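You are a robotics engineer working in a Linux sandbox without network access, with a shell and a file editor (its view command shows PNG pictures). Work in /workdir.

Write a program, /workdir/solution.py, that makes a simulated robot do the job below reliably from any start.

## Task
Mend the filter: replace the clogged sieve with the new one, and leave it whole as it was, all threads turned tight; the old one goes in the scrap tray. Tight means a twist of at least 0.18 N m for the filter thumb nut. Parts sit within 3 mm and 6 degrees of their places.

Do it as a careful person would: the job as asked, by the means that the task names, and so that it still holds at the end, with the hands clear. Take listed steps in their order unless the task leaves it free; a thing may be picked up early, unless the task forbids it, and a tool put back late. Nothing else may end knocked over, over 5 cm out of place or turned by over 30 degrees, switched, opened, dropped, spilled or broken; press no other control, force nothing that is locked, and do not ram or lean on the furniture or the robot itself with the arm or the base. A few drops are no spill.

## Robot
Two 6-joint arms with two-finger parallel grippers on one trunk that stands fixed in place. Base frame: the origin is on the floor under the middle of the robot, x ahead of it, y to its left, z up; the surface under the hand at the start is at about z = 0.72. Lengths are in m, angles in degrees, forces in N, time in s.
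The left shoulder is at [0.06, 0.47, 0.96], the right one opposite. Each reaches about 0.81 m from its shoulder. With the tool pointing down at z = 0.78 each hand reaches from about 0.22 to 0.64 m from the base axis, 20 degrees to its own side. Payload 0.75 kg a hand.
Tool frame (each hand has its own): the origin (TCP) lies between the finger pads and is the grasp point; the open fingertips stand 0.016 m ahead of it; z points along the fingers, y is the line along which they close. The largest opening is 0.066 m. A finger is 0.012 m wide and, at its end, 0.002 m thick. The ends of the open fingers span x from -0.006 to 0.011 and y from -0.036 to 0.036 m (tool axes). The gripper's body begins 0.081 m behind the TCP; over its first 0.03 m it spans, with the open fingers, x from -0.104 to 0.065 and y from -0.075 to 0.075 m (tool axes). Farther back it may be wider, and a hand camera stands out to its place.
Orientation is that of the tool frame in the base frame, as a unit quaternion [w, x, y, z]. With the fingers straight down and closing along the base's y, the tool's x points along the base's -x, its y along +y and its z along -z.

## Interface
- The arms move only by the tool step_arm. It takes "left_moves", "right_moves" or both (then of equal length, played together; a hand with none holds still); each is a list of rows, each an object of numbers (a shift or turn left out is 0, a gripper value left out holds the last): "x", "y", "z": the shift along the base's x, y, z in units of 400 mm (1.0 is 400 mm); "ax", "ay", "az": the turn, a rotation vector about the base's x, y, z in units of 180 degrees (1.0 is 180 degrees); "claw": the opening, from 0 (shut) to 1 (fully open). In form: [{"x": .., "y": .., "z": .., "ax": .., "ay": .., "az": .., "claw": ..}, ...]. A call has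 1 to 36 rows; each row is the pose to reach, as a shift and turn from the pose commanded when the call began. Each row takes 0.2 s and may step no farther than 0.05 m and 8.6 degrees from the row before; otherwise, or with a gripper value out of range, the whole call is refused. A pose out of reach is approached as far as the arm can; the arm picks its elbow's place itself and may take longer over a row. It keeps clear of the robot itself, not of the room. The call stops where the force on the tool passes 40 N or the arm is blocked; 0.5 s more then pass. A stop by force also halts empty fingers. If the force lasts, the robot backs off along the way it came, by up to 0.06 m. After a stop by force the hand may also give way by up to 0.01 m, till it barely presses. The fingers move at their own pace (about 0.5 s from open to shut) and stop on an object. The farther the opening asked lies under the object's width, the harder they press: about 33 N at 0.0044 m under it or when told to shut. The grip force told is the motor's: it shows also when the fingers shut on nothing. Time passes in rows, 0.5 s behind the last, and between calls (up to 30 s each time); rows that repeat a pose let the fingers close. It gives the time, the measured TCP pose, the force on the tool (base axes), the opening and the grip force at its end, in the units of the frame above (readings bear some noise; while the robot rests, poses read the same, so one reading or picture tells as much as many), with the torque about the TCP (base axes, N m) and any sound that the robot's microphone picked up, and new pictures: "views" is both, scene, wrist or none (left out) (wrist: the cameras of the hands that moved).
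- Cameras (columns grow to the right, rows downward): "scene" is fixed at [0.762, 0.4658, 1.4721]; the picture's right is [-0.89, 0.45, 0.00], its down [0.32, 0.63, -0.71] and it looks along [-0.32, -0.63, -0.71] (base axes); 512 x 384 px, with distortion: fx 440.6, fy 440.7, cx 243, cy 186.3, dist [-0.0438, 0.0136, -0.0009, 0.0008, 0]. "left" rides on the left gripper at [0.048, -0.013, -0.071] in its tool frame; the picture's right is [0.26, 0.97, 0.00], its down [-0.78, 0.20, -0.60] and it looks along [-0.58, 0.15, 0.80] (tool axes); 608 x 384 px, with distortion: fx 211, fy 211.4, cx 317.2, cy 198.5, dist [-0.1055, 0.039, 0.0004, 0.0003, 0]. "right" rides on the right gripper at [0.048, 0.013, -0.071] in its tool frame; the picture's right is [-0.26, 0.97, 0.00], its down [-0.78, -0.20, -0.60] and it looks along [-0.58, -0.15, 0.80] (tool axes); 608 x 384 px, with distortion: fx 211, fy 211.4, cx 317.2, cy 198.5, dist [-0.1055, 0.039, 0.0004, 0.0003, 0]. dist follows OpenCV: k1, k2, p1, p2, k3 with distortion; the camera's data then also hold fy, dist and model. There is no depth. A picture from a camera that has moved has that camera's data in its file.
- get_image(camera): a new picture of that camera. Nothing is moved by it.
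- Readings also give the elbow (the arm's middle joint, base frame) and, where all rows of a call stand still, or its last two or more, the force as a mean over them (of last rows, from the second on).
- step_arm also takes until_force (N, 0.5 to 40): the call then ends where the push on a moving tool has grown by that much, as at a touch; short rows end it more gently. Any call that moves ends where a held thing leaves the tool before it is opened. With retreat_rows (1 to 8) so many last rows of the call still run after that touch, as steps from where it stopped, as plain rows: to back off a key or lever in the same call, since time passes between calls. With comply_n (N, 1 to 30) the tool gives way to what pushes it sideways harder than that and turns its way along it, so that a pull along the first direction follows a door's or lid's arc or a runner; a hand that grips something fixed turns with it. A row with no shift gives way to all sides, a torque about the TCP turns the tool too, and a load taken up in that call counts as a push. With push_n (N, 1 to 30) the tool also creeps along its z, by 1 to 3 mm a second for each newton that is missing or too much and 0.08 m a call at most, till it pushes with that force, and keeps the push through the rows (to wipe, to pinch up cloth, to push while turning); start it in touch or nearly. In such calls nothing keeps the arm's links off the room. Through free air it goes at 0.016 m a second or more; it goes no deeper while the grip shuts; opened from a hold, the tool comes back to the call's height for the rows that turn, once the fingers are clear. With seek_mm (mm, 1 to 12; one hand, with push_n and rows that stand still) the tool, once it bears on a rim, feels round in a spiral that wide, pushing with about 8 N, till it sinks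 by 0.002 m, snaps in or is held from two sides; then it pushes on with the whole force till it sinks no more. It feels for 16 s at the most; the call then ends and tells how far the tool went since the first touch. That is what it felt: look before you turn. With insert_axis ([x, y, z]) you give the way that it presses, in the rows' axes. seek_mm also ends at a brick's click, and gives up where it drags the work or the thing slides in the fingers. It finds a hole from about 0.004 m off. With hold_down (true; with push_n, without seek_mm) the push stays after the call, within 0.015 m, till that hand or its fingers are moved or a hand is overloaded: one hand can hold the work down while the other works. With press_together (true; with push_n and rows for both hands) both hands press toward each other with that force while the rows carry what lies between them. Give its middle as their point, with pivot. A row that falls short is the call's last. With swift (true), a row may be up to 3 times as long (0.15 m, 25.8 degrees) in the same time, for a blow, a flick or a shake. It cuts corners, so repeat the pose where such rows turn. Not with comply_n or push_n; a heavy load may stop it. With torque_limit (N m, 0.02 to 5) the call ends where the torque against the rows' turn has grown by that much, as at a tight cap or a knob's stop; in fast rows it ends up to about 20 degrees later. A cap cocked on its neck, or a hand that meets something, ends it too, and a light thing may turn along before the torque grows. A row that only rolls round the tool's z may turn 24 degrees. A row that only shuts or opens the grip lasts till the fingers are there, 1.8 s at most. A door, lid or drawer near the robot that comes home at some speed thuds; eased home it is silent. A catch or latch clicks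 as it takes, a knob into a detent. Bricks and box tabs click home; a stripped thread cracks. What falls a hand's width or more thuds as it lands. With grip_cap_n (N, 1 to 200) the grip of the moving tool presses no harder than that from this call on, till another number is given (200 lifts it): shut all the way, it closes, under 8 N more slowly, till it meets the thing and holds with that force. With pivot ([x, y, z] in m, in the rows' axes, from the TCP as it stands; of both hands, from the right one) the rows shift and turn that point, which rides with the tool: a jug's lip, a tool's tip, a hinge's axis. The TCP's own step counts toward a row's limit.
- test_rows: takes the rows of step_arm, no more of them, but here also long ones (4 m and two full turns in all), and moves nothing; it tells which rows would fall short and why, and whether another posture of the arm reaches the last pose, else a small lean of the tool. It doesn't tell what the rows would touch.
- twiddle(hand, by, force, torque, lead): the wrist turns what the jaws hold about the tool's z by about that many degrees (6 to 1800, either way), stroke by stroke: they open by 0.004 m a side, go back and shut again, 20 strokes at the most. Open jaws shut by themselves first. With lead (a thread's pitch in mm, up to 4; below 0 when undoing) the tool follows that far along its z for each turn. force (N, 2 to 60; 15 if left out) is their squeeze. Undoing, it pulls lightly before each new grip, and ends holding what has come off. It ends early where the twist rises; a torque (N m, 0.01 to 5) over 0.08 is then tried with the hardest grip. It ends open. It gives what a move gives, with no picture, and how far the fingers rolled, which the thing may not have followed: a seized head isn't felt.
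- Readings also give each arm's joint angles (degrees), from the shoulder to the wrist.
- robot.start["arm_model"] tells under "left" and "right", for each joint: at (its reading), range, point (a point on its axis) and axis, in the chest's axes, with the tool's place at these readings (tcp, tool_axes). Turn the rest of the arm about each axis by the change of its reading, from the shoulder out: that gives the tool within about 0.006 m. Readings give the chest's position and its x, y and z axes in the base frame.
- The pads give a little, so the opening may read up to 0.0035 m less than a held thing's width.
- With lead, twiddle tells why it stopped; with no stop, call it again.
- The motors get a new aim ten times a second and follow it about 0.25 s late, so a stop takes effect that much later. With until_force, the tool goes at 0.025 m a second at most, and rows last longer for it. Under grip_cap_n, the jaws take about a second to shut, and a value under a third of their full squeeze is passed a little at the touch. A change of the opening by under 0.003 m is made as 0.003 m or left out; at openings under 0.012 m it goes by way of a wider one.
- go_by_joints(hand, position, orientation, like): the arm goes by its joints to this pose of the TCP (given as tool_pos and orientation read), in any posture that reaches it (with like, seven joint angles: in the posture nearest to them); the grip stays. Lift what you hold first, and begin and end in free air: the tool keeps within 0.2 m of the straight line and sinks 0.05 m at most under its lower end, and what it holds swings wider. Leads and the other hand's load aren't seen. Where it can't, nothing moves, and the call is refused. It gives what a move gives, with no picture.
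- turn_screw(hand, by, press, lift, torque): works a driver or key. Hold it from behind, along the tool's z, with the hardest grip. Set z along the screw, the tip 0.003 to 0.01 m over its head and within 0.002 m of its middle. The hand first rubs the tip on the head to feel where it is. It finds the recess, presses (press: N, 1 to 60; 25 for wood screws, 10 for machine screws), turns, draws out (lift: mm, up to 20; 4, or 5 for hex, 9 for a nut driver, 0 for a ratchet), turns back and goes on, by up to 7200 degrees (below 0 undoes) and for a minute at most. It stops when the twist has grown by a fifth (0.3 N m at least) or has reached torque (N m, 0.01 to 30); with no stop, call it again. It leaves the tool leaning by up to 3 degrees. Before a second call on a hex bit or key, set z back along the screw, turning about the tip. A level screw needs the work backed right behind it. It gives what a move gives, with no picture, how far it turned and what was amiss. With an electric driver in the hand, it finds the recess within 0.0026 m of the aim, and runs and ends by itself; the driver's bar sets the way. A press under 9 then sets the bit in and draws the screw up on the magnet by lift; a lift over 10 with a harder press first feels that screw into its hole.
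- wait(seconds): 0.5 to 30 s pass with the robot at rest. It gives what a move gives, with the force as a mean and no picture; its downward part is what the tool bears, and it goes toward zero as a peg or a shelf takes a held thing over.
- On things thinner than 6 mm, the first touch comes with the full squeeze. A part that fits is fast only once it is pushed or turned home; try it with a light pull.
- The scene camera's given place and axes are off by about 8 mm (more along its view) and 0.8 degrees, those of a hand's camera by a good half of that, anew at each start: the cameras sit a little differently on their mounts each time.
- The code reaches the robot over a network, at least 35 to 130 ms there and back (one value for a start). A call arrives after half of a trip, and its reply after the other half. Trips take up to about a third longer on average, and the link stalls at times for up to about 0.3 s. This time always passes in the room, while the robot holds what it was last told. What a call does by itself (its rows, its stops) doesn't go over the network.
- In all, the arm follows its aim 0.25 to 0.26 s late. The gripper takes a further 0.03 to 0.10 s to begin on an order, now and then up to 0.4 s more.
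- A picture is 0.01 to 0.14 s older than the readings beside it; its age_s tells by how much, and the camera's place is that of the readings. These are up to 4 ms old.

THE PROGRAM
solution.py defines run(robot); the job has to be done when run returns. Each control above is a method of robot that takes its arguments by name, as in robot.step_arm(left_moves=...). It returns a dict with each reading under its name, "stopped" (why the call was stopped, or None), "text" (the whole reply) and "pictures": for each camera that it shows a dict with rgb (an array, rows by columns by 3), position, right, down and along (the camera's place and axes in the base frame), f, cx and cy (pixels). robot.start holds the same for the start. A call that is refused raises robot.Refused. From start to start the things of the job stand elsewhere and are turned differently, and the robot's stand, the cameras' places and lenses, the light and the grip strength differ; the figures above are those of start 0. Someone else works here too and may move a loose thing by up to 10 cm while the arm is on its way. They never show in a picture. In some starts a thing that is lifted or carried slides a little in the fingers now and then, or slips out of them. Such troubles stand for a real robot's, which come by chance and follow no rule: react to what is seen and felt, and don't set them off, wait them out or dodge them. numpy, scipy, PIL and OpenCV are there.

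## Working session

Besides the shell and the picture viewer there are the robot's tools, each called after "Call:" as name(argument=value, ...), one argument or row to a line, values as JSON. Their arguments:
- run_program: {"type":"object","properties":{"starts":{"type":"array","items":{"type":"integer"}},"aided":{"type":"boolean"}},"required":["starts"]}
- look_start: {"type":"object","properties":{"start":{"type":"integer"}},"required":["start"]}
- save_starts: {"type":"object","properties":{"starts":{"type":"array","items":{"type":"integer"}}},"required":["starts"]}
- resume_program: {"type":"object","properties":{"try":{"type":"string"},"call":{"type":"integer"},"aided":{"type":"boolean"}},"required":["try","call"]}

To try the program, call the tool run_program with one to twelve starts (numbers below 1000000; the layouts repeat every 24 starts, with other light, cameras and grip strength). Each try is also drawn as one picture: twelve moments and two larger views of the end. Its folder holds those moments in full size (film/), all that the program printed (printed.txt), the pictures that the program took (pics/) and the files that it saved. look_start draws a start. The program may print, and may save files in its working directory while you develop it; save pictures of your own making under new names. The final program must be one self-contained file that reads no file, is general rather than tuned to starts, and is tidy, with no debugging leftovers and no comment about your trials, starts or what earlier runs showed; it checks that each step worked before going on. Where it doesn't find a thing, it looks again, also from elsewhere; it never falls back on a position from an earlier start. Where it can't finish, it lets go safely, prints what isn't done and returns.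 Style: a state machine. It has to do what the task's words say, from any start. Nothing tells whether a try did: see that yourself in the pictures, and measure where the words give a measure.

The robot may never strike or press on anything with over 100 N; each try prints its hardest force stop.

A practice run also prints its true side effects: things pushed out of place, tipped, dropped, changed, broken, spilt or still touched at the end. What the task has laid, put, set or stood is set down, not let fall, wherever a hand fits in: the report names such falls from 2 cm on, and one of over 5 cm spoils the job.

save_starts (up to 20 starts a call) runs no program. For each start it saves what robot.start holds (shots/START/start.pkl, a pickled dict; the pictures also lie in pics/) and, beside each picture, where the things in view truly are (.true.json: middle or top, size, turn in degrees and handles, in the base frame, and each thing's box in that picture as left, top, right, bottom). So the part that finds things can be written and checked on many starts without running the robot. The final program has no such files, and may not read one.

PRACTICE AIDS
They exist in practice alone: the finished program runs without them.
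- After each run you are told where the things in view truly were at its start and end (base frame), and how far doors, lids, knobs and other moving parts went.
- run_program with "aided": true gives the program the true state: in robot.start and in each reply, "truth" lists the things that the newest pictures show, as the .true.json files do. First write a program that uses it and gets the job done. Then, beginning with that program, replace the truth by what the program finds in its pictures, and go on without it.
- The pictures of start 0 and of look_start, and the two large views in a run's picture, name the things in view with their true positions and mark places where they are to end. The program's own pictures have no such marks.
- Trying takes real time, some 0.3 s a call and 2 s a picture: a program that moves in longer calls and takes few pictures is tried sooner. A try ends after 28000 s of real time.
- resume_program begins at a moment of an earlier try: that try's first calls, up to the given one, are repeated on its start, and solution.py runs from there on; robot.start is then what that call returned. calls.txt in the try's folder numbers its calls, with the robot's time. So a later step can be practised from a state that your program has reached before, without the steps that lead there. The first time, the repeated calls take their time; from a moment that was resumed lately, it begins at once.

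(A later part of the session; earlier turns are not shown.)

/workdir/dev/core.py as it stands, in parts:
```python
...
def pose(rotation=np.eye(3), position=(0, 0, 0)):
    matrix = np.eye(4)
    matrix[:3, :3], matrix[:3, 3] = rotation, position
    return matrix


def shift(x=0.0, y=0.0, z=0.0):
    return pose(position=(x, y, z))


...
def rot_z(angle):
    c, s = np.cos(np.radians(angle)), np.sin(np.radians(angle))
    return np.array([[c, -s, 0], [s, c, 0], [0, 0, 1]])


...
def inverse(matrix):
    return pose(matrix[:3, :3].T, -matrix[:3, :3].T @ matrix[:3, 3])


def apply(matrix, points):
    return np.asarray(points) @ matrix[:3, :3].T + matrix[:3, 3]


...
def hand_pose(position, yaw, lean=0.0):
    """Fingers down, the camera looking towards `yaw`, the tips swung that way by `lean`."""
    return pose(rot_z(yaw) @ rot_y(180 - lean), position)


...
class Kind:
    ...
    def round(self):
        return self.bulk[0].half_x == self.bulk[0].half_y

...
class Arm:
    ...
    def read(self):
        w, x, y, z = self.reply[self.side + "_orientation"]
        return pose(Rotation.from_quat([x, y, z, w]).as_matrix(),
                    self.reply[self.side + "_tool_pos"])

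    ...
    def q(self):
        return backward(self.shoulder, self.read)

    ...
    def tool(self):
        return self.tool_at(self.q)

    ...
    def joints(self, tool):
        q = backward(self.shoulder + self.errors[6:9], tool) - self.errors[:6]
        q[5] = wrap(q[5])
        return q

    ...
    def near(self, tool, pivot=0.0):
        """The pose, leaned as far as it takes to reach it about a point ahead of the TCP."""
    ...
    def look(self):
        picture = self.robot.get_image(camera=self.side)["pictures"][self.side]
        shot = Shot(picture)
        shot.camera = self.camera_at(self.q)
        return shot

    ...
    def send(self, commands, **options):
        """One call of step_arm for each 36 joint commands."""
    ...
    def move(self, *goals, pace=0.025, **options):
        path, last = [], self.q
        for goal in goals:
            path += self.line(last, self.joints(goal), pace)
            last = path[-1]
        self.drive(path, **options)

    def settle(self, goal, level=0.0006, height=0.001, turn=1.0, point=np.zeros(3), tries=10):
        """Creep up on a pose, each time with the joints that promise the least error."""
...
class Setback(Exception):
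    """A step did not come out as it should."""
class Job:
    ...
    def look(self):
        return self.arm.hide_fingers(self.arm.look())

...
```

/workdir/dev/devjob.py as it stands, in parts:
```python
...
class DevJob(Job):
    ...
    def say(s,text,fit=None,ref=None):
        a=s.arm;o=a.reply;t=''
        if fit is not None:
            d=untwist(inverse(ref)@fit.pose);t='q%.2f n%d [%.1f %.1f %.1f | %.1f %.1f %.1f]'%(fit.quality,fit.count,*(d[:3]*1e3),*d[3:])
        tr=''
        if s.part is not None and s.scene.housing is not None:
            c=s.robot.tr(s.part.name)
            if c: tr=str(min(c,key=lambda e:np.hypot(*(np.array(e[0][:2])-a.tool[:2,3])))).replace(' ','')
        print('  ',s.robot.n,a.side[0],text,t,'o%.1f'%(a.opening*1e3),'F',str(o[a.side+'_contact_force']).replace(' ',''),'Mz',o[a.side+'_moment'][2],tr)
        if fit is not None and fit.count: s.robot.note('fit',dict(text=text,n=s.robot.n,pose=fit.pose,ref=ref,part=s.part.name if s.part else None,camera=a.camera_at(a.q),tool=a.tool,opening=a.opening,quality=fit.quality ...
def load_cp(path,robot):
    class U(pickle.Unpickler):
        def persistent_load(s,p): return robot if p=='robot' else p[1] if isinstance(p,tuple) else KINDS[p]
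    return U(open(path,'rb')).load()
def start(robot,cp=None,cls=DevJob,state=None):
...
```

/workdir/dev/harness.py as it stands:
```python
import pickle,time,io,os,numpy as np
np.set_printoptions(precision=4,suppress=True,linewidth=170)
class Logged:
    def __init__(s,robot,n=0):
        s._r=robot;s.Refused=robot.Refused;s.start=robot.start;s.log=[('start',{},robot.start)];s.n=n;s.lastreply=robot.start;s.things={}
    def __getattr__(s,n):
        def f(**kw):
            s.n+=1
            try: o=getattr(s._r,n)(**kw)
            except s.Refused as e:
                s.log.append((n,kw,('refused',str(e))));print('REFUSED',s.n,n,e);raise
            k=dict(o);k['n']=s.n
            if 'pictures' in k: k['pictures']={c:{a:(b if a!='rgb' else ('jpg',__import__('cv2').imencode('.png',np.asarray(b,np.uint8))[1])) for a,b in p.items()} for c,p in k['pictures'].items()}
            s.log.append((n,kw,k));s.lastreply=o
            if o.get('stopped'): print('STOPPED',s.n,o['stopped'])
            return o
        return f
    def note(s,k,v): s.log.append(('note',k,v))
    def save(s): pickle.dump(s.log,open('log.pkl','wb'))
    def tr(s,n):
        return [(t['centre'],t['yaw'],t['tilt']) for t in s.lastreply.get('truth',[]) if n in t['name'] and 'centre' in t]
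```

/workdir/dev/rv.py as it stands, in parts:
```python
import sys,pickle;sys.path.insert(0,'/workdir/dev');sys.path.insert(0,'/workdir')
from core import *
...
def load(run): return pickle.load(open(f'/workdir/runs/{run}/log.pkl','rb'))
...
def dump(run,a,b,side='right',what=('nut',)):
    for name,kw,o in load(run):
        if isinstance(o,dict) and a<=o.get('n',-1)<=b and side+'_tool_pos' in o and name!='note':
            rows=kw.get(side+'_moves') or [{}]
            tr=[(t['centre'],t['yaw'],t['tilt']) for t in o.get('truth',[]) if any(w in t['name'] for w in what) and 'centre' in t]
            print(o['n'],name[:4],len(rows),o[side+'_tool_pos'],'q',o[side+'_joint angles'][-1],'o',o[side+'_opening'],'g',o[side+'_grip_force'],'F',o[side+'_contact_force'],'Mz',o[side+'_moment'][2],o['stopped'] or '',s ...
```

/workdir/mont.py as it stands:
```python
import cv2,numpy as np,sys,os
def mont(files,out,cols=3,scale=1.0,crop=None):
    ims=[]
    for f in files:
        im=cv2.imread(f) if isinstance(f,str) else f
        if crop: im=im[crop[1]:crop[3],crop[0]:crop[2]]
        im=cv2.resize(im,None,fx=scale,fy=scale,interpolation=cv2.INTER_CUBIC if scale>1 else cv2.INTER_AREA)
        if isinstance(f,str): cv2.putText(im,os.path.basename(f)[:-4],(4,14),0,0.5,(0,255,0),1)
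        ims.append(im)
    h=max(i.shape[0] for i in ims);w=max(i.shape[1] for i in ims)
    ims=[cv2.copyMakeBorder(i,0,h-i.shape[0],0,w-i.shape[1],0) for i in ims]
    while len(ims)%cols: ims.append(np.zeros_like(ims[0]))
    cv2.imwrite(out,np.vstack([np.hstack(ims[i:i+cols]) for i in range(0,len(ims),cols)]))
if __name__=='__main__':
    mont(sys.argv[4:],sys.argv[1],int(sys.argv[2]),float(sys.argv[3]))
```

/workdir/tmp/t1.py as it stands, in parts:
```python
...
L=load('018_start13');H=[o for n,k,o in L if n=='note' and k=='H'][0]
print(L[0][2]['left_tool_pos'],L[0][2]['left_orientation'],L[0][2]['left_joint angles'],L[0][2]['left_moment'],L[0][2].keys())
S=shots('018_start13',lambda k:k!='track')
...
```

```bash
cd /workdir && python - <<'E'
import sys;sys.path.insert(0,'dev')
from rv import *
dump('024_start0',148,158)
print()
dump('024_start3',254,264,'left')
print()
dump('024_start5',264,270)
print()
dump('024_start9',342,349,what=('ring',))
E
```

```text
148 step 3 [0.5131, -0.0587, 0.8436] q 164.8 o 0.0272 g 11.6 F [-1.5, -1.9, -0.2] Mz 0.01  [([0.515,-0.063,0.83],4.0,0),([0.449,-0.163,0.823],-123.0,0)]
149 step 3 [0.5131, -0.0587, 0.8436] q 164.8 o 0.0272 g 11.9 F [1.1, 1.3, 0.0] Mz -0.04  [([0.515,-0.063,0.83],4.0,0),([0.449,-0.163,0.823],-123.0,0)]
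150 step 4 [0.5124, -0.0591, 0.8438] q 90.5 o 0.0263 g 11.8 F [-17.2, -14.8, -0.1] Mz -0.18  [([0.515,-0.063,0.83],67.0,0),([0.449,-0.163,0.823],-123.0,0)]
151 step 5 [0.5126, -0.0596, 0.8434] q 0.3 o 0.0253 g 12.3 F [2.5, 1.4, -0.7] Mz -0.07  [([0.515,-0.063,0.831],156.0,0),([0.449,-0.163,0.823],-123.0,0)]
152 step 5 [0.5135, -0.059, 0.843] q -89.6 o 0.0259 g 14.4 F [7.0, 7.2, 0.1] Mz -0.06  [([0.515,-0.063,0.831],-115.0,1),([0.449,-0.163,0.823],-123.0,0)]
153 step 4 [0.5134, -0.0585, 0.8462] q -164.3 o 0.0255 g 12.4 F [5.6, 6.2, 2.5] Mz -0.12  [([0.515,-0.063,0.835],-40.0,4),([0.449,-0.163,0.823],-123.0,0)]
154 step 2 [0.5137, -0.0587, 0.8529] q -164.6 o 0.0255 g 13.5 F [-1.1, -1.8, -4.8] Mz 0.1  [([0.515,-0.063,0.841],-40.0,4),([0.449,-0.163,0.823],-123.0,0)]
155 step 2 [0.5162, -0.0576, 0.8494] q -164.5 o 0.0253 g 12.3 F [-10.7, -9.7, 4.6] Mz 0.13  [([0.518,-0.062,0.84],-41.0,10),([0.449,-0.163,0.823],-123.0,0)]
156 step 3 [0.5168, -0.0573, 0.8469] q -164.5 o 0.0454 g 0.1 F [-7.4, -6.3, -2.3] Mz -0.01  [([0.707,0.026,0.74],-165.0,44),([0.449,-0.163,0.823],-123.0,0)]
157 step 3 [0.5167, -0.0575, 0.8762] q -164.5 o 0.0454 g 0.1 F [15.7, 15.9, 0.0] Mz 0.0  [([0.711,0.019,0.735],-170.0,0),([0.449,-0.163,0.823],-123.0,0)]
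158 step 24 [0.514, -0.0605, 0.884] q -2.8 o 0.0454 g 0.0 F [17.7, 15.0, -1.3] Mz 0.15  [([0.711,0.019,0.735],-170.0,0),([0.449,-0.163,0.823],-123.0,0)]

254 step 3 [0.4874, 0.0804, 0.845] q -164.8 o 0.0273 g 11.7 F [9.9, -9.2, 3.1] Mz -0.01  [([0.503,0.389,0.735],40.0,0),([0.487,0.08,0.83],62.0,0)]
255 step 3 [0.4874, 0.0804, 0.845] q -164.8 o 0.0273 g 12.3 F [12.4, -11.2, 2.0] Mz -0.05  [([0.503,0.389,0.735],40.0,0),([0.487,0.08,0.83],62.0,0)]
256 step 4 [0.4873, 0.0803, 0.8453] q -90.7 o 0.0273 g 12.3 F [4.0, -3.4, 1.4] Mz -0.09  [([0.503,0.389,0.735],40.0,0),([0.487,0.08,0.83],136.0,0)]
257 step 5 [0.4874, 0.0804, 0.8455] q -0.6 o 0.0273 g 12.4 F [12.8, -11.8, 4.3] Mz -0.13  [([0.503,0.389,0.735],40.0,0),([0.487,0.08,0.831],-134.0,0)]
258 step 5 [0.4878, 0.08, 0.8496] q 89.3 o 0.0273 g 12.7 F [-12.7, 11.5, -1.2] Mz -0.1  [([0.503,0.389,0.735],40.0,0),([0.488,0.08,0.835],-44.0,1)]
259 step 4 [0.4878, 0.0801, 0.8499] q 164.3 o 0.0273 g 13.2 F [-13.2, 11.5, -1.4] Mz -0.06  [([0.503,0.389,0.735],40.0,0),([0.488,0.08,0.835],31.0,1)]
260 step 2 [0.4873, 0.0802, 0.8579] q 164.6 o 0.0273 g 12.3 F [-0.4, -0.8, -4.7] Mz -0.02  [([0.503,0.389,0.735],40.0,0),([0.487,0.08,0.843],31.0,1)]
261 step 3 [0.4885, 0.0788, 0.8554] q 164.3 o 0.0273 g 12.3 F [-1.2, -0.5, 2.8] Mz 0.09  [([0.503,0.389,0.735],40.0,0),([0.489,0.078,0.841],31.0,1)]
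262 step 3 [0.4885, 0.0789, 0.8533] q 164.3 o 0.0451 g 0.1 F [6.5, -5.6, -1.2] Mz 0.05  [([0.503,0.389,0.735],40.0,0),([0.51,0.034,0.735],49.0,180)]
263 step 4 [0.489, 0.0783, 0.8867] q 164.3 o 0.0451 g 0.0 F [16.0, -14.6, 0.1] Mz 0.0  [([0.503,0.389,0.735],40.0,0),([0.51,0.034,0.735],49.0,180)]
264 step 24 [0.4868, 0.0811, 0.8877] q 2.9 o 0.0451 g 0.1 F [1.8, -2.4, -4.2] Mz 0.1  [([0.503,0.389,0.735],40.0,0),([0.51,0.034,0.735],49.0,180)]

265 step 2 [0.3533, -0.1084, 0.86] q 0.2 o 0.045 g 0.3 F [1.2, 0.6, 3.0] Mz 0.13  [([0.54,-0.184,0.735],-119.0,0),([0.355,-0.108,0.831],-2.0,0)]
266 step 2 [0.3542, -0.1073, 0.8443] q 0.2 o 0.045 g 0.1 F [0.9, 1.5, 3.4] Mz 0.06  [([0.54,-0.184,0.735],-119.0,0),([0.355,-0.108,0.831],-2.0,0)]
267 step 1 [0.3535, -0.1085, 0.8418] q 0.2 o 0.045 g 0.1 F [-4.7, -6.2, 1.8] Mz 0.04  [([0.54,-0.184,0.735],-119.0,0),([0.355,-0.108,0.831],-2.0,0)]
268 step 1 [0.3537, -0.1073, 0.8427] q 0.2 o 0.045 g 0.0 F [4.2, 5.2, -4.8] Mz -0.06  [([0.54,-0.184,0.735],-119.0,0),([0.355,-0.108,0.831],-2.0,0)]
269 step 3 [0.3541, -0.1075, 0.843] q 0.2 o 0.0261 g 33.4 F [6.4, 5.8, 2.0] Mz 0.03  [([0.54,-0.184,0.735],-119.0,0),([0.355,-0.108,0.831],-2.0,0)]
270 step 3 [0.3509, -0.108, 0.8441] q 0.3 o 0.0252 g 30.1 F [-0.9, 0.2, -14.8] Mz 0.07  [([0.54,-0.184,0.735],-119.0,0),([0.353,-0.107,0.832],-8.0,0)]

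342 step 1 [0.4292, -0.0342, 0.8059] q -0.3 o 0.0653 g 0.0 F [-10.7, -12.3, 2.3] Mz 0.11  [([0.431,-0.037,0.775],-138.0,0)]
343 step 2 [0.4302, -0.0345, 0.7909] q -0.5 o 0.0653 g 0.0 F [-5.6, -5.6, 2.6] Mz -0.09  [([0.431,-0.037,0.775],-138.0,0)]
344 step 1 [0.4308, -0.0341, 0.7903] q -0.4 o 0.0653 g 0.0 F [1.8, 2.7, 0.2] Mz 0.13  [([0.431,-0.037,0.775],-138.0,0)]
345 step 1 [0.4315, -0.0332, 0.7903] q -0.4 o 0.0653 g 0.2 F [3.4, 4.8, -0.7] Mz -0.04  [([0.431,-0.037,0.775],-138.0,0)]
346 step 1 [0.431, -0.0339, 0.7887] q -0.4 o 0.0653 g 0.0 F [7.3, 8.6, -0.3] Mz 0.0  [([0.431,-0.037,0.775],-138.0,0)]
347 step 3 [0.4301, -0.0344, 0.7877] q -0.4 o 0.0485 g 20.3 F [-6.2, -6.4, 0.1] Mz 0.07  [([0.431,-0.037,0.775],-138.0,0)]
348 step 3 [0.4302, -0.0343, 0.7876] q -0.4 o 0.0485 g 19.9 F [7.9, 9.2, 0.6] Mz 0.03  [([0.431,-0.037,0.775],-138.0,0)]
349 step 3 [0.4299, -0.0347, 0.7887] q -0.4 o 0.0487 g 20.3 F [-1.1, -0.8, -14.3] Mz 0.21  [([0.431,-0.037,0.775],-138.0,0)]
```

```bash
cd /workdir && grep -h -E " hold | rests | recognise " runs/024_start{7,9,3,16,5}/log.txt | cut -c1-150; grep -h " grasped " runs/024_start*/log.txt | awk '{print $4}' | sort -n | tr '\n' ' '; grep " roll " runs/024_start0/log.txt | cut -c1-140 | head -9;  grep " roll " runs/024_start7/log.txt | cut -c1-140 | head -6
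```

```text
   173 l hold q0.85 n46 [-0.6 -0.0 0.5 | -0.0 -0.3 0.0] o26.4 F [0.2,0.7,3.0] Mz -0.1 ([0.57,0.36,0.776],49.0,0)
   176 l rests -1.9  o26.4 F [-8.2,2.2,8.8] Mz 0.04 ([0.568,0.362,0.736],48.0,0)
   179 l recognise thumb nut q0.91 n66 [-1.1 0.1 -0.1 | -0.0 -0.1 -0.1] o45.4 F [-1.3,-0.5,-5.8] Mz 0.01 ([0.568,0.362,0.735],48.0,0)
   302 l hold q0.85 n45 [0.5 -0.0 1.2 | 0.0 -0.7 0.0] o26.3 F [1.1,-1.5,2.9] Mz -0.05 ([0.374,-0.005,0.777],-44.0,1)
   305 l rests -0.7  o26.3 F [0.7,0.0,7.3] Mz -0.02 ([0.375,-0.005,0.736],-43.0,1)
   308 l recognise thumb nut q0.90 n66 [0.5 0.4 1.3 | 0.0 -0.1 -0.1] o45.4 F [0.6,-0.5,-4.6] Mz -0.05 ([0.375,-0.005,0.735],-43.0,0)
   326 l hold q0.89 n97 [-1.4 0.0 -0.8 | 0.1 0.2 0.0] o31.4 F [2.2,-0.4,3.2] Mz -0.1 ([0.395,0.129,0.774],-76.0,0)
   329 l rests -0.1  o31.4 F [-10.2,8.6,8.6] Mz 0.11 ([0.394,0.128,0.734],-75.0,0)
   332 l recognise clamp bar q0.94 n119 [-1.1 -0.1 0.1 | 0.1 -0.1 0.0] o50.4 F [-0.9,0.6,-6.3] Mz -0.06 ([0.394,0.128,0.734],-75.0,0)
   355 l hold q0.75 n30 [-0.8 0.0 -0.4 | 0.0 -0.6 0.0] o20.2 F [1.7,0.3,2.7] Mz -0.1 ([0.458,0.246,0.807],-103.0,1)
   358 l rests -0.8  o20.2 F [1.0,0.2,7.8] Mz -0.14 ([0.459,0.246,0.766],-103.0,0)
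   361 l recognise filter dome q0.94 n53 [-2.9 0.2 0.2 | -0.0 0.1 0.0] o40.2 F [-1.0,0.7,-5.5] Mz -0.07 ([0.459,0.246,0.766],-103.0,0)
   388 l hold q0.85 n54 [0.4 -0.0 -0.3 | -0.0 -0.3 -0.0] o46.0 F [1.7,0.2,3.4] Mz -0.07 ([0.552,0.286,0.778],-67.0,1)
   391 l rests -1.5  o46.0 F [-14.0,6.1,7.2] Mz 0.03 ([0.55,0.287,0.736],-66.0,0)
   394 l recognise baffle ring q0.91 n66 [-0.0 0.4 -0.8 | 0.0 -0.0 -0.0] o65.0 F [0.1,0.3,-6.0] Mz 0.1 ([0.55,0.287,0.736],-66.0,0)
   409 l hold q0.00 n34 [0.0 0.0 0.0 | 0.0 -0.0 -0.0] o10.4 F [1.4,-3.5,3.6] Mz 0.03 ([0.463,-0.027,0.798],-136.0,0)
   409 l hold q0.13 n32 [3.2 0.4 1.5 | 0.3 -1.5 -0.0] o10.4 F [1.4,-3.5,3.6] Mz 0.03 ([0.463,-0.027,0.798],-136.0,0)
   412 l rests 0.7  o10.4 F [-7.6,9.8,5.6] Mz -0.09 ([0.464,-0.027,0.759],-136.0,1)
   418 l recognise new sieve q0.76 n79 [-8.0 -2.4 0.2 | -0.2 -0.1 -0.4] o30.4 F [2.2,-1.5,3.7] Mz 0.08 ([0.467,0.392,0.755],-90.0,0)
   431 l hold q0.86 n32 [-0.2 -0.3 -0.7 | -0.1 -0.6 -0.0] o10.4 F [3.1,-2.9,3.4] Mz -0.03 ([0.54,0.117,0.802],-98.0,1)
   167 l hold q0.84 n45 [0.3 -0.0 -0.2 | 0.0 -0.6 -0.0] o26.2 F [1.6,-2.3,3.3] Mz 0.09 ([0.367,0.053,0.775],-88.0,1)
   171 l rests 0.1  o26.2 F [-0.2,0.7,6.9] Mz 0.12 ([0.366,0.054,0.736],-87.0,0)
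   174 l recognise thumb nut q0.94 n66 [-0.4 -0.4 0.5 | 0.1 -0.1 0.2] o45.1 F [-1.7,0.9,-6.1] Mz -0.1 ([0.366,0.054,0.735],-87.0,0)
   288 r hold q0.87 n47 [-0.3 0.0 0.4 | -0.0 -0.1 0.0] o26.9 F [1.8,-0.6,3.2] Mz 0.08 ([0.412,-0.226,0.775],-46.0,0)
   291 r rests 0.1  o26.9 F [-10.4,-6.9,9.9] Mz 0.05 ([0.411,-0.226,0.735],-47.0,0)
   294 r recognise thumb nut q0.88 n66 [-0.2 0.2 0.7 | -0.0 -0.0 0.1] o44.9 F [0.2,-0.8,-5.0] Mz 0.09 ([0.411,-0.226,0.735],-47.0,0)
   308 r hold q0.92 n87 [0.8 0.1 1.5 | -0.0 -0.4 0.1] o31.4 F [-0.4,1.5,3.7] Mz -0.14 ([0.273,-0.046,0.775],-124.0,0)
   312 r rests -1.2  o31.4 F [-6.1,-9.1,8.0] Mz -0.12 ([0.274,-0.045,0.734],-124.0,0)
   315 r recognise clamp bar q0.93 n127 [1.1 0.1 0.6 | -0.0 0.0 0.1] o50.4 F [1.3,0.9,-5.9] Mz 0.02 ([0.274,-0.045,0.734],-124.0,0)
   332 r hold q0.49 n26 [1.1 0.0 -0.1 | 0.0 -0.6 0.0] o20.2 F [2.1,0.6,2.8] Mz 0.07 ([0.513,-0.115,0.806],-151.0,0)
   332 r hold q0.53 n26 [1.3 0.1 0.7 | 0.1 -1.1 0.0] o20.2 F [2.1,0.6,2.8] Mz 0.07 ([0.513,-0.115,0.806],-151.0,0)
   335 r rests -1.0  o20.2 F [-0.1,-0.1,7.4] Mz -0.04 ([0.514,-0.114,0.766],-151.0,0)
   338 r recognise filter dome q0.93 n53 [0.1 0.4 0.4 | -0.1 -0.1 -0.2] o40.3 F [1.1,1.5,-5.2] Mz 0.08 ([0.513,-0.114,0.766],-151.0,0)
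   145 l hold q0.85 n44 [-0.6 -0.1 0.1 | 0.0 -0.2 0.0] o26.6 F [1.2,0.4,3.2] Mz 0.0 ([0.501,0.388,0.776],39.0,0)
   148 l rests -0.0  o26.6 F [-2.5,0.5,9.1] Mz -0.03 ([0.503,0.389,0.736],40.0,1)
   151 l recognise thumb nut q0.94 n66 [-0.4 -0.0 0.3 | 0.0 -0.0 -0.2] o44.8 F [0.2,0.5,-5.7] Mz -0.03 ([0.503,0.389,0.735],40.0,0)
   148 l hold q0.88 n41 [-1.0 -0.2 -0.6 | 0.0 -0.3 -0.0] o26.8 F [2.2,0.8,2.8] Mz 0.03 ([0.477,0.373,0.772],70.0,0)
   152 l rests 2.0  o26.8 F [-7.6,1.7,16.0] Mz 0.11 ([0.479,0.373,0.735],70.0,0)
   155 l recognise thumb nut q0.92 n66 [-0.9 -0.5 1.0 | 0.0 -0.1 0.3] o44.8 F [-0.9,0.1,-5.4] Mz -0.09 ([0.479,0.373,0.735],70.0,0)
   155 r hold q0.84 n47 [-0.2 0.1 1.0 | -0.0 -0.7 0.0] o26.4 F [2.0,0.6,3.0] Mz 0.07 ([0.541,-0.186,0.774],-120.0,0)
   158 r rests 0.7  o26.4 F [-2.3,0.0,10.8] Mz -0.18 ([0.54,-0.184,0.735],-119.0,0)
   161 r recognise thumb nut q0.90 n66 [-0.5 0.2 1.6 | 0.0 -0.1 -0.0] o45.3 F [-0.1,0.4,-5.7] Mz -0.08 ([0.54,-0.184,0.735],-119.0,0)
0.2 0.2 0.3 0.3 0.3 0.3 0.4 0.4 0.4 0.4 0.4 0.4 0.5 0.5 0.5 0.5 0.5 0.5 0.5 0.5 0.5 0.5 0.5 0.5 0.5 0.6 0.6 0.6 0.6 0.6 0.6 0.6 0.6 0.6 0.6 0.6 0.6 0.7 0.7 0.7 0.7 0.7 0.7 0.7 0.7 0.7 0.7 0.7 0.8 0.8 0.8 0.8 0.8 0.8 0.8 0.8 0.8 0.8 0.8 0.8 0.9 0.9 0.9 0.9 0.9 0.9 0.9 0.9 0.9 0.9 0.9 0.9 0.9 0.9 0.9 0.9 0.9 1.0 1.0 1.0 1.0 1.0 1.0 1.0 1.0 1.0 1.1 1.2 2.0 2.9 3.2    46 r roll q0.00 n0 [-0.1 -0.7 0.2 | -0.1 0.1 1.0] o27.9 F [1.1,0.5,0.0] Mz -0.14 ([0.515,-0.064,0.824],-47.0,0)
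   47 r roll q0.00 n0 [0.5 0.0 0.4 | -0.0 -0.2 1.0] o27.3 F [8.7,10.9,1.0] Mz -0.13 ([0.515,-0.064,0.824],44.0,0)
   48 r roll q0.00 n0 [0.1 0.6 0.5 | 0.3 -0.1 0.5] o27.9 F [7.7,7.3,1.4] Mz -0.16 ([0.515,-0.064,0.824],135.0,0)
   58 r roll q0.00 n0 [-1.8 -0.5 1.8 | -0.3 0.0 1.0] o25.9 F [3.9,3.1,0.6] Mz -0.07 ([0.515,-0.064,0.825],-72.0,0)
   59 r roll q0.00 n0 [-0.5 -0.4 0.6 | -0.2 -0.3 0.5] o25.3 F [-2.9,-2.9,-0.6] Mz -0.17 ([0.515,-0.064,0.825],20.0,0)
   60 r roll q0.00 n0 [-0.3 0.3 1.3 | 0.0 -0.3 0.9] o25.8 F [11.4,11.5,1.9] Mz -0.15 ([0.515,-0.064,0.825],109.0,0)
   79 r roll q0.00 n0 [-0.9 -0.3 -1.2 | 0.0 0.4 1.2] o27.2 F [-5.4,-3.6,0.1] Mz -0.11 ([0.515,-0.064,0.826],-107.0,0)
   80 r roll q0.00 n0 [0.9 -0.4 -1.1 | -0.5 0.2 0.9] o25.3 F [-15.9,-13.0,-5.0] Mz -0.14 ([0.515,-0.064,0.826],-25.0,0)
   81 r roll q0.00 n0 [1.1 0.2 -1.0 | -0.1 -0.5 1.2] o26.0 F [-6.2,-6.3,-0.6] Mz -0.13 ([0.515,-0.064,0.827],64.0,0)
   50 l roll q0.00 n0 [0.6 -0.7 -0.6 | -0.2 -0.0 0.7] o27.2 F [4.1,-2.0,0.1] Mz -0.15 ([0.554,0.177,0.824],-29.0,0)
   51 l roll q0.00 n0 [1.3 -0.4 -0.8 | 0.2 -0.1 0.7] o27.2 F [4.9,-2.2,1.4] Mz -0.15 ([0.554,0.177,0.824],61.0,0)
   52 l roll q0.00 n0 [0.9 0.7 -1.3 | 0.2 0.1 0.1] o27.2 F [-2.9,0.9,0.4] Mz -0.09 ([0.554,0.177,0.824],152.0,0)
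   65 l roll q0.00 n0 [1.8 -0.2 -0.3 | -0.2 0.1 0.7] o25.6 F [-5.7,3.8,0.2] Mz -0.13 ([0.554,0.177,0.825],-59.0,0)
   66 l roll q0.00 n0 [1.7 0.2 -0.7 | 0.0 0.3 0.4] o25.4 F [-10.0,7.5,0.3] Mz -0.12 ([0.554,0.177,0.825],34.0,0)
   67 l roll q0.00 n0 [1.3 0.4 -0.9 | 0.1 -0.0 0.8] o25.4 F [2.1,-2.2,2.6] Mz -0.12 ([0.554,0.177,0.825],124.0,0)
```

```bash
cd /workdir && ls runs/024_start7/cp | tail -8; python - <<'E'
import sys;sys.path.insert(0,'dev')
from rv import *
last=None
for name,kw,o in load('024_start7'):
    if isinstance(o,dict) and 'truth' in o and name!='note':
        t=[t['centre'] for t in o['truth'] if t['name']=='filter dome' and 'centre' in t]
        if t and t!=last and o.get('n',0)>355: print(o.get('n'),o.get('time_s'),t,o.get('left_tool_pos'));last=t
E
cat > solution.py <<'E'
import sys;sys.path.insert(0,'/workdir/dev')
from devjob import *
class J(DevJob):
    def enter(s,gate):
        a=s.arm;foot=inverse(s.hold)[:3,3];goal=gate@s.hold
        def rep(tag,h):
            d=(apply(a.tool,foot)-apply(shift(z=h)@goal,foot))*1e3;d[:2]=rot_z(-a.q[0])[:2,:2]@d[:2]
            print('  ',tag,'h%.1f'%(h*1e3),d.round(1),'lag',(a.command-a.q).round(2),'dq',(a.q-s.lq).round(2),a.reply[a.side+'_contact_force']);s.lq=a.q
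        s.lq=a.q;print('   q',a.q)
        for mode in 'ABBCC':
            a.move(a.near(shift(z=.024)@goal),pace=.008);a.settle(shift(z=.021)@goal,.0005,.0015,.8,point=foot);rep('start',.021)
            a.move(shift(z=.018)@goal);rep('first',.018)
            for h in np.arange(.0165,.004,-.0015):
                if mode=='A': a.move(shift(z=h)@goal)
                elif mode=='B': a.send([a.command+a.joints(shift(z=h)@goal)-a.joints(shift(z=h+.0015)@goal)])
                else: a.send([a.command+(a.joints(shift(z=h)@goal)-a.q)*[0,1,1,0,1,0]])
                rep(mode,h)
        raise Setback('enough')
    def check_hold(s,shot): pass
import glob
def run(robot): start(robot,cls=J,cp=sorted(glob.glob('/workdir/runs/024_start7/cp/*_fit.pkl'))[0][14:])
E
```

```text
0351_set_down.pkl
0361_take.pkl
0384_set_down.pkl
0394_take.pkl
0405_scrap.pkl
0414_take.pkl
0426_fit.pkl
0431_recover.pkl
356 469.7 [[0.459, 0.246, 0.781]] [0.4594, 0.2401, 0.8318]
357 470.7 [[0.459, 0.246, 0.771]] [0.4592, 0.2409, 0.8217]
358 471.8 [[0.459, 0.246, 0.766]] [0.4598, 0.2406, 0.8165]
416 536.1 [[0.436, 0.318, 0.766]] [0.4767, 0.3933, 0.8449]
```

Call:
resume_program(
  try="024_start7",
  call=426,
  aided=true,
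)

```text
start 7: the program crashed; ended at 545 s after 0 calls; force stops 0; side effects: sf sieve is still touched; picture: runs/025_start7/film.png
truly, at the start (base frame, m): filter housing middle [0.551, 0.116, 0.78], turned -103.0 degrees; new sieve middle [0.467, 0.393, 0.755], turned -90.0 degrees; baffle ring middle [0.54, 0.119, 0.775], turned -103.0 degrees; filter dome middle [0.54, 0.119, 0.782], turned -103.0 degrees; clamp bar middle [0.54, 0.119, 0.81], turned -103.0 degrees; filter thumb nut middle [0.554, 0.177, 0.823], turned -103.0 degrees; filter thumb nut middle [0.527, 0.06, 0.823], turned -103.0 degrees; scrap tray top [0.488, -0.062, 0.732], turned -90.0 degrees; scrap tray middle [0.488, -0.062, 0.74], turned -90.0 degrees; filter service board middle [0.468, 0.153, 0.724], turned -90.0 degrees; filter leaflet middle [0.76, 0.115, 0.853], turned -90.0 degrees
truly, at the end (base frame, m): filter housing middle [0.55, 0.116, 0.78], turned -104.0 degrees; new sieve middle [0.468, 0.393, 0.776], turned -90.0 degrees; baffle ring middle [0.55, 0.287, 0.736], turned -66.0 degrees; filter dome middle [0.436, 0.318, 0.766], turned -109.0 degrees; clamp bar middle [0.394, 0.128, 0.734], turned -75.0 degrees; filter thumb nut middle [0.569, 0.361, 0.735], turned 48.0 degrees; filter thumb nut middle [0.375, -0.005, 0.735], turned -43.0 degrees; clogged sieve middle [0.465, -0.027, 0.759], turned -135.0 degrees; scrap tray top [0.489, -0.063, 0.732], turned -90.0 degrees; filter service board middle [0.468, 0.152, 0.724], turned -90.0 degrees; filter leaflet middle [0.76, 0.115, 0.853], turned -90.0 degrees
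Traceback (most recent call last):
  File "solution.py", line 21, in run
    def run(robot): start(robot,cls=J,cp=sorted(glob.glob('/workdir/runs/024_start7/cp/*_fit.pkl'))[0][14:])
                    ~~~~~^^^^^^^^^^^^^^^^^^^^^^^^^^^^^^^^^^^^^^^^^^^^^^^^^^^^^^^^^^^^^^^^^^^^^^^^^^^^^^^^^^^
  File "/workdir/dev/devjob.py", line 38, in start
    d,name=load_cp('/workdir/runs/'+cp,robot);job=cls(robot)
                                                  ~~~^^^^^^^
  File "/workdir/dev/core.py", line 1154, in __init__
    self.arms = [Arm(robot, side) for side in ("left", "right")]
                 ~~~^^^^^^^^^^^^^
  File "/workdir/dev/core.py", line 685, in __init__
    self.mount = inverse(self.read) @ Shot(robot.start["pictures"][side]).camera
                                           ~~~~~~~~~~~~~~~~~~~~~~~^^^^^^
KeyError: 'left'
```

```bash
cd /workdir && cut -c1-150 runs/025_start7/log.txt; python - <<'E'
import sys;sys.path.insert(0,'dev')
from rv import *
for name,kw,o in load('024_start7'):
    if isinstance(o,dict) and 'truth' in o and name!='note' and 404<o.get('n',0)<419:
        print(o.get('n'),o.get('time_s'),[t['centre'] for t in o['truth'] if t['name']=='filter dome' and 'centre' in t],o.get('left_tool_pos'))
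E
```

```text
405 519.8 [[0.459, 0.246, 0.766]] [0.5337, 0.1173, 0.8288]
406 521.4 [[0.459, 0.246, 0.766]] [0.5321, 0.1173, 0.9053]
407 523.4 [[0.459, 0.246, 0.766]] [0.4558, -0.0332, 0.9054]
408 525.2 [[0.459, 0.246, 0.766]] [0.4592, -0.0309, 0.8273]
409 None [[0.459, 0.246, 0.766]] None
410 526.7 [[0.459, 0.246, 0.766]] [0.459, -0.03, 0.8006]
411 527.7 [[0.459, 0.246, 0.766]] [0.4583, -0.0291, 0.7894]
412 528.6 [[0.459, 0.246, 0.766]] [0.4605, -0.0312, 0.7875]
413 529.8 [[0.459, 0.246, 0.766]] [0.46, -0.0297, 0.7848]
414 531.3 [[0.459, 0.246, 0.766]] [0.4602, -0.0298, 0.8238]
415 532.2 [[0.459, 0.246, 0.766]] [0.4603, -0.0297, 0.8455]
416 536.1 [[0.436, 0.318, 0.766]] [0.4767, 0.3933, 0.8449]
417 537.1 [[0.436, 0.318, 0.766]] [0.4758, 0.3936, 0.8199]
418 None [[0.436, 0.318, 0.766]] None
```

```bash
cd /workdir && sed -i "s/;job=cls(robot)$/;job=cls.__new__(cls)/" dev/devjob.py && cp solution.py tmp/exp_descent.py && cat > solution.py <<'E'
import sys;sys.path.insert(0,'/workdir/dev')
from devjob import *
class J(DevJob):
    def test(s):
        a=s.arm
        def rep(t): print(t,a.tool[:3,3].round(3),s.robot.tr('dome'))
        a.move(a.near(shift(z=.1)@a.tool));rep('up')
        for y in (.1,.25,.39):
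            a.move(hand_pose((.477,y,.93),0));s.look();rep('over')
        a.move(hand_pose((.477,.39,.83),0));s.look();rep('down')
def run(robot): start(robot,cls=J,cp='024_start7/cp/0414_take.pkl',state='test')
E
```

```text
(no output)
```

Call:
resume_program(
  try="024_start7",
  call=414,
  aided=true,
)

```text
start 7: the program ran to its end; ended at 542 s after 9 calls; force stops 0; side effects: none; picture: runs/026_start7/film.png
truly, at the start (base frame, m): filter housing middle [0.551, 0.116, 0.78], turned -103.0 degrees; new sieve middle [0.467, 0.393, 0.755], turned -90.0 degrees; baffle ring middle [0.54, 0.119, 0.775], turned -103.0 degrees; filter dome middle [0.54, 0.119, 0.782], turned -103.0 degrees; clamp bar middle [0.54, 0.119, 0.81], turned -103.0 degrees; filter thumb nut middle [0.554, 0.177, 0.823], turned -103.0 degrees; filter thumb nut middle [0.527, 0.06, 0.823], turned -103.0 degrees; scrap tray top [0.488, -0.062, 0.732], turned -90.0 degrees; scrap tray middle [0.488, -0.062, 0.74], turned -90.0 degrees; filter service board middle [0.468, 0.153, 0.724], turned -90.0 degrees; filter leaflet middle [0.76, 0.115, 0.853], turned -90.0 degrees
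truly, at the end (base frame, m): filter housing middle [0.55, 0.116, 0.78], turned -104.0 degrees; new sieve middle [0.467, 0.392, 0.755], turned -90.0 degrees; baffle ring middle [0.55, 0.287, 0.736], turned -66.0 degrees; filter dome middle [0.459, 0.246, 0.766], turned -103.0 degrees; clamp bar middle [0.394, 0.128, 0.734], turned -75.0 degrees; filter thumb nut middle [0.569, 0.361, 0.735], turned 48.0 degrees; filter thumb nut middle [0.375, -0.005, 0.735], turned -43.0 degrees; clogged sieve middle [0.465, -0.027, 0.759], turned -135.0 degrees; scrap tray top [0.489, -0.063, 0.732], turned -90.0 degrees; filter service board middle [0.468, 0.152, 0.724], turned -90.0 degrees; filter leaflet middle [0.76, 0.115, 0.853], turned -90.0 degrees
up [ 0.463 -0.015  0.92 ] [([0.459, 0.246, 0.766], -103.0, 0)]
over [0.477 0.1   0.934] [([0.459, 0.246, 0.766], -103.0, 0)]
over [0.479 0.25  0.932] [([0.459, 0.246, 0.766], -103.0, 0)]
over [0.478 0.39  0.932] [([0.459, 0.246, 0.766], -103.0, 0)]
down [0.479 0.389 0.831] [([0.459, 0.246, 0.766], -103.0, 0)]
== 414 t531 test new sieve +0.00 [1s]
```

```bash
cd /workdir && python - <<'E'
import sys;sys.path.insert(0,'dev')
from rv import *
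for name,kw,o in load('024_start7'):
    if isinstance(o,dict) and name!='note' and o.get('n',0) in(415,416):
        print(o['n'],o['left_tool_pos'],o['left_orientation'],o['left_joint angles'],o['left_opening'],o['text'][:300].replace('\n',' | '))
        print(np.array([[r[k]*s for k,s in zip(('x','y','z','ax','ay','az'),(400,400,400,180,180,180))] for r in kw['left_moves']]).round(0)[::2])
from devjob import load_cp
d,n=load_cp('runs/024_start7/cp/0414_take.pkl',None)
sc=d['scene'];print([(p.name,None if p.pose is None else p.pose[:3,3].round(3).tolist()) for p in sc.parts])
E
```

```text
415 [0.4603, -0.0297, 0.8455] [0.126, 0.426, 0.891, -0.094] [50.1, 56.2, 0.0, 41.8, 4.1, 64.3, -2.3] 0.0304 time_s: 532.2 | left_tool_pos: [0.4603, -0.0297, 0.8455] | left_orientation: [0.126, 0.426, 0.891, -0.094] | left_contact_force: [-1.7, 0.7, -5.2] | left_moment: [-0.07, -0.01, -0.08] | left_opening: 0.0304 | left_grip_force: 0.1 | left_joint angles: [50.1, 56.2, 0.0, 41.8, 4.1, 64.3, -2.3] | left_elbow: [0.2411, 0
[[-1.  1. 21.  0.  0. -0.]]
416 [0.4767, 0.3933, 0.8449] [0.049, 0.072, 0.996, -0.03] [9.1, 20.5, 0.0, 105.6, 3.9, 48.2, -1.7] 0.0304 time_s: 536.1 | left_tool_pos: [0.4767, 0.3933, 0.8449] | left_orientation: [0.049, 0.072, 0.996, -0.03] | left_contact_force: [8.6, -1.9, -1.8] | left_moment: [-0.04, -0.07, 0.12] | left_opening: 0.0304 | left_grip_force: 0.1 | left_joint angles: [9.1, 20.5, 0.0, 105.6, 3.9, 48.2, -1.7] | left_elbow: [0.219, 0.445
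[[  2.  29.  -6.   1.   1.   3.]
 [  4.  79.  -9.   2.   2.   8.]
 [  5. 129. -12.   3.   3.  14.]
 [  7. 179. -14.   4.   5.  19.]
 [  8. 229. -16.   5.   6.  23.]
 [ 10. 279. -18.   6.   7.  28.]
 [ 11. 329. -20.   6.   9.  33.]
 [ 12. 379. -21.   7.  10.  38.]
 [ 14. 430. -22.   8.  12.  42.]]
[('scrap tray', [0.483, -0.048, 0.728]), ('clogged sieve', [0.464, -0.019, 0.732]), ('new sieve', [0.467, 0.404, 0.728]), ('baffle ring', [0.544, 0.298, 0.728]), ('filter dome', [0.453, 0.255, 0.728]), ('clamp bar', [0.391, 0.134, 0.728]), ('thumb nut', [0.374, 0.001, 0.728]), ('thumb nut', [0.56, 0.373, 0.728])]
```

```bash
cd /workdir && cat > solution.py <<'E'
import sys;sys.path.insert(0,'/workdir/dev')
from devjob import *
class J(DevJob):
    def test(s):
        a=s.arm
        def rep(t): print(t,a.tool[:3,3].round(3),a.read[:3,3].round(3),s.robot.tr('dome'))
        a.move(a.near(shift(z=.042)@a.tool));rep('up');z=a.tool[2,3]
        a.move(hand_pose((.477,.404,z),-9,5));s.look();rep('over')
        a.move(hand_pose((.477,.404,.82),-9,5));s.look();rep('down')
def run(robot): start(robot,cls=J,cp='024_start7/cp/0414_take.pkl',state='test')
E
```

```text
(no output)
```

Call:
resume_program(
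  try="024_start7",
  call=414,
  aided=true,
)

```text
start 7: the program ran to its end; ended at 537 s after 5 calls; force stops 0; side effects: none; picture: runs/027_start7/film.png
truly, at the start (base frame, m): filter housing middle [0.551, 0.116, 0.78], turned -103.0 degrees; new sieve middle [0.467, 0.393, 0.755], turned -90.0 degrees; baffle ring middle [0.54, 0.119, 0.775], turned -103.0 degrees; filter dome middle [0.54, 0.119, 0.782], turned -103.0 degrees; clamp bar middle [0.54, 0.119, 0.81], turned -103.0 degrees; filter thumb nut middle [0.554, 0.177, 0.823], turned -103.0 degrees; filter thumb nut middle [0.527, 0.06, 0.823], turned -103.0 degrees; scrap tray top [0.488, -0.062, 0.732], turned -90.0 degrees; scrap tray middle [0.488, -0.062, 0.74], turned -90.0 degrees; filter service board middle [0.468, 0.153, 0.724], turned -90.0 degrees; filter leaflet middle [0.76, 0.115, 0.853], turned -90.0 degrees
truly, at the end (base frame, m): filter housing middle [0.55, 0.116, 0.78], turned -104.0 degrees; new sieve middle [0.476, 0.366, 0.755], turned -89.0 degrees; baffle ring middle [0.55, 0.287, 0.736], turned -66.0 degrees; filter dome middle [0.459, 0.246, 0.766], turned -103.0 degrees; clamp bar middle [0.394, 0.128, 0.734], turned -75.0 degrees; filter thumb nut middle [0.569, 0.361, 0.735], turned 48.0 degrees; filter thumb nut middle [0.375, -0.005, 0.735], turned -43.0 degrees; clogged sieve middle [0.465, -0.027, 0.759], turned -135.0 degrees; scrap tray top [0.489, -0.063, 0.732], turned -90.0 degrees; filter service board middle [0.468, 0.152, 0.724], turned -90.0 degrees; filter leaflet middle [0.76, 0.115, 0.853], turned -90.0 degrees
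up [ 0.464 -0.016  0.863] [ 0.461 -0.031  0.869] [([0.459, 0.246, 0.766], -103.0, 0)]
over [0.479 0.405 0.865] [0.487 0.394 0.869] [([0.459, 0.246, 0.766], -103.0, 0)]
down [0.479 0.404 0.821] [0.487 0.394 0.825] [([0.459, 0.246, 0.766], -103.0, 0)]
== 414 t531 test new sieve +0.00 [0s]
```

```bash
cd /workdir && python - <<'E'
import sys;sys.path.insert(0,'dev')
from rv import *
dump('027_start7',414,430,'left',('new sieve',))
E
cp tmp/exp_descent.py solution.py
```

```text
415 step 2 [0.4612, -0.0314, 0.869] q -2.3 o 0.0304 g 0.1 F [9.0, -11.2, -2.8] Mz -0.05  [([0.467,0.392,0.755],-90.0,0)]
416 step 17 [0.4872, 0.3937, 0.8689] q 1.3 o 0.0304 g 0.0 F [9.9, -1.8, -2.5] Mz 0.08  [([0.467,0.392,0.755],-90.0,0)]
418 step 2 [0.4867, 0.3944, 0.8254] q 1.2 o 0.0304 g 0.1 F [1.5, 0.5, 3.1] Mz 0.04  [([0.469,0.388,0.755],-90.0,0)]
```

Call:
resume_program(
  try="024_start7",
  call=426,
  aided=true,
)

```text
start 7: the program ran to its end; ended at 622 s after 95 calls; force stops 0; side effects: sf sieve is still touched; picture: runs/028_start7/film.png
truly, at the start (base frame, m): filter housing middle [0.551, 0.116, 0.78], turned -103.0 degrees; new sieve middle [0.467, 0.393, 0.755], turned -90.0 degrees; baffle ring middle [0.54, 0.119, 0.775], turned -103.0 degrees; filter dome middle [0.54, 0.119, 0.782], turned -103.0 degrees; clamp bar middle [0.54, 0.119, 0.81], turned -103.0 degrees; filter thumb nut middle [0.554, 0.177, 0.823], turned -103.0 degrees; filter thumb nut middle [0.527, 0.06, 0.823], turned -103.0 degrees; scrap tray top [0.488, -0.062, 0.732], turned -90.0 degrees; scrap tray middle [0.488, -0.062, 0.74], turned -90.0 degrees; filter service board middle [0.468, 0.153, 0.724], turned -90.0 degrees; filter leaflet middle [0.76, 0.115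, 0.853], turned -90.0 degrees
truly, at the end (base frame, m): filter housing middle [0.55, 0.116, 0.78], turned -104.0 degrees; new sieve middle [0.54, 0.118, 0.798], turned -98.0 degrees; baffle ring middle [0.55, 0.287, 0.736], turned -66.0 degrees; filter dome middle [0.436, 0.318, 0.766], turned -109.0 degrees; clamp bar middle [0.394, 0.128, 0.734], turned -75.0 degrees; filter thumb nut middle [0.569, 0.361, 0.735], turned 48.0 degrees; filter thumb nut middle [0.375, -0.005, 0.735], turned -43.0 degrees; clogged sieve middle [0.465, -0.027, 0.759], turned -135.0 degrees; scrap tray top [0.489, -0.063, 0.732], turned -90.0 degrees; filter service board middle [0.468, 0.152, 0.724], turned -90.0 degrees; scrap tray middle [0.489, -0.063, 0.74], turned -90.0 degrees; filter leaflet middle [0.76, 0.115, 0.853], turned -90.0 degrees
Setback: enough
== 521 t622 recover new sieve +0.00 [1s]
```

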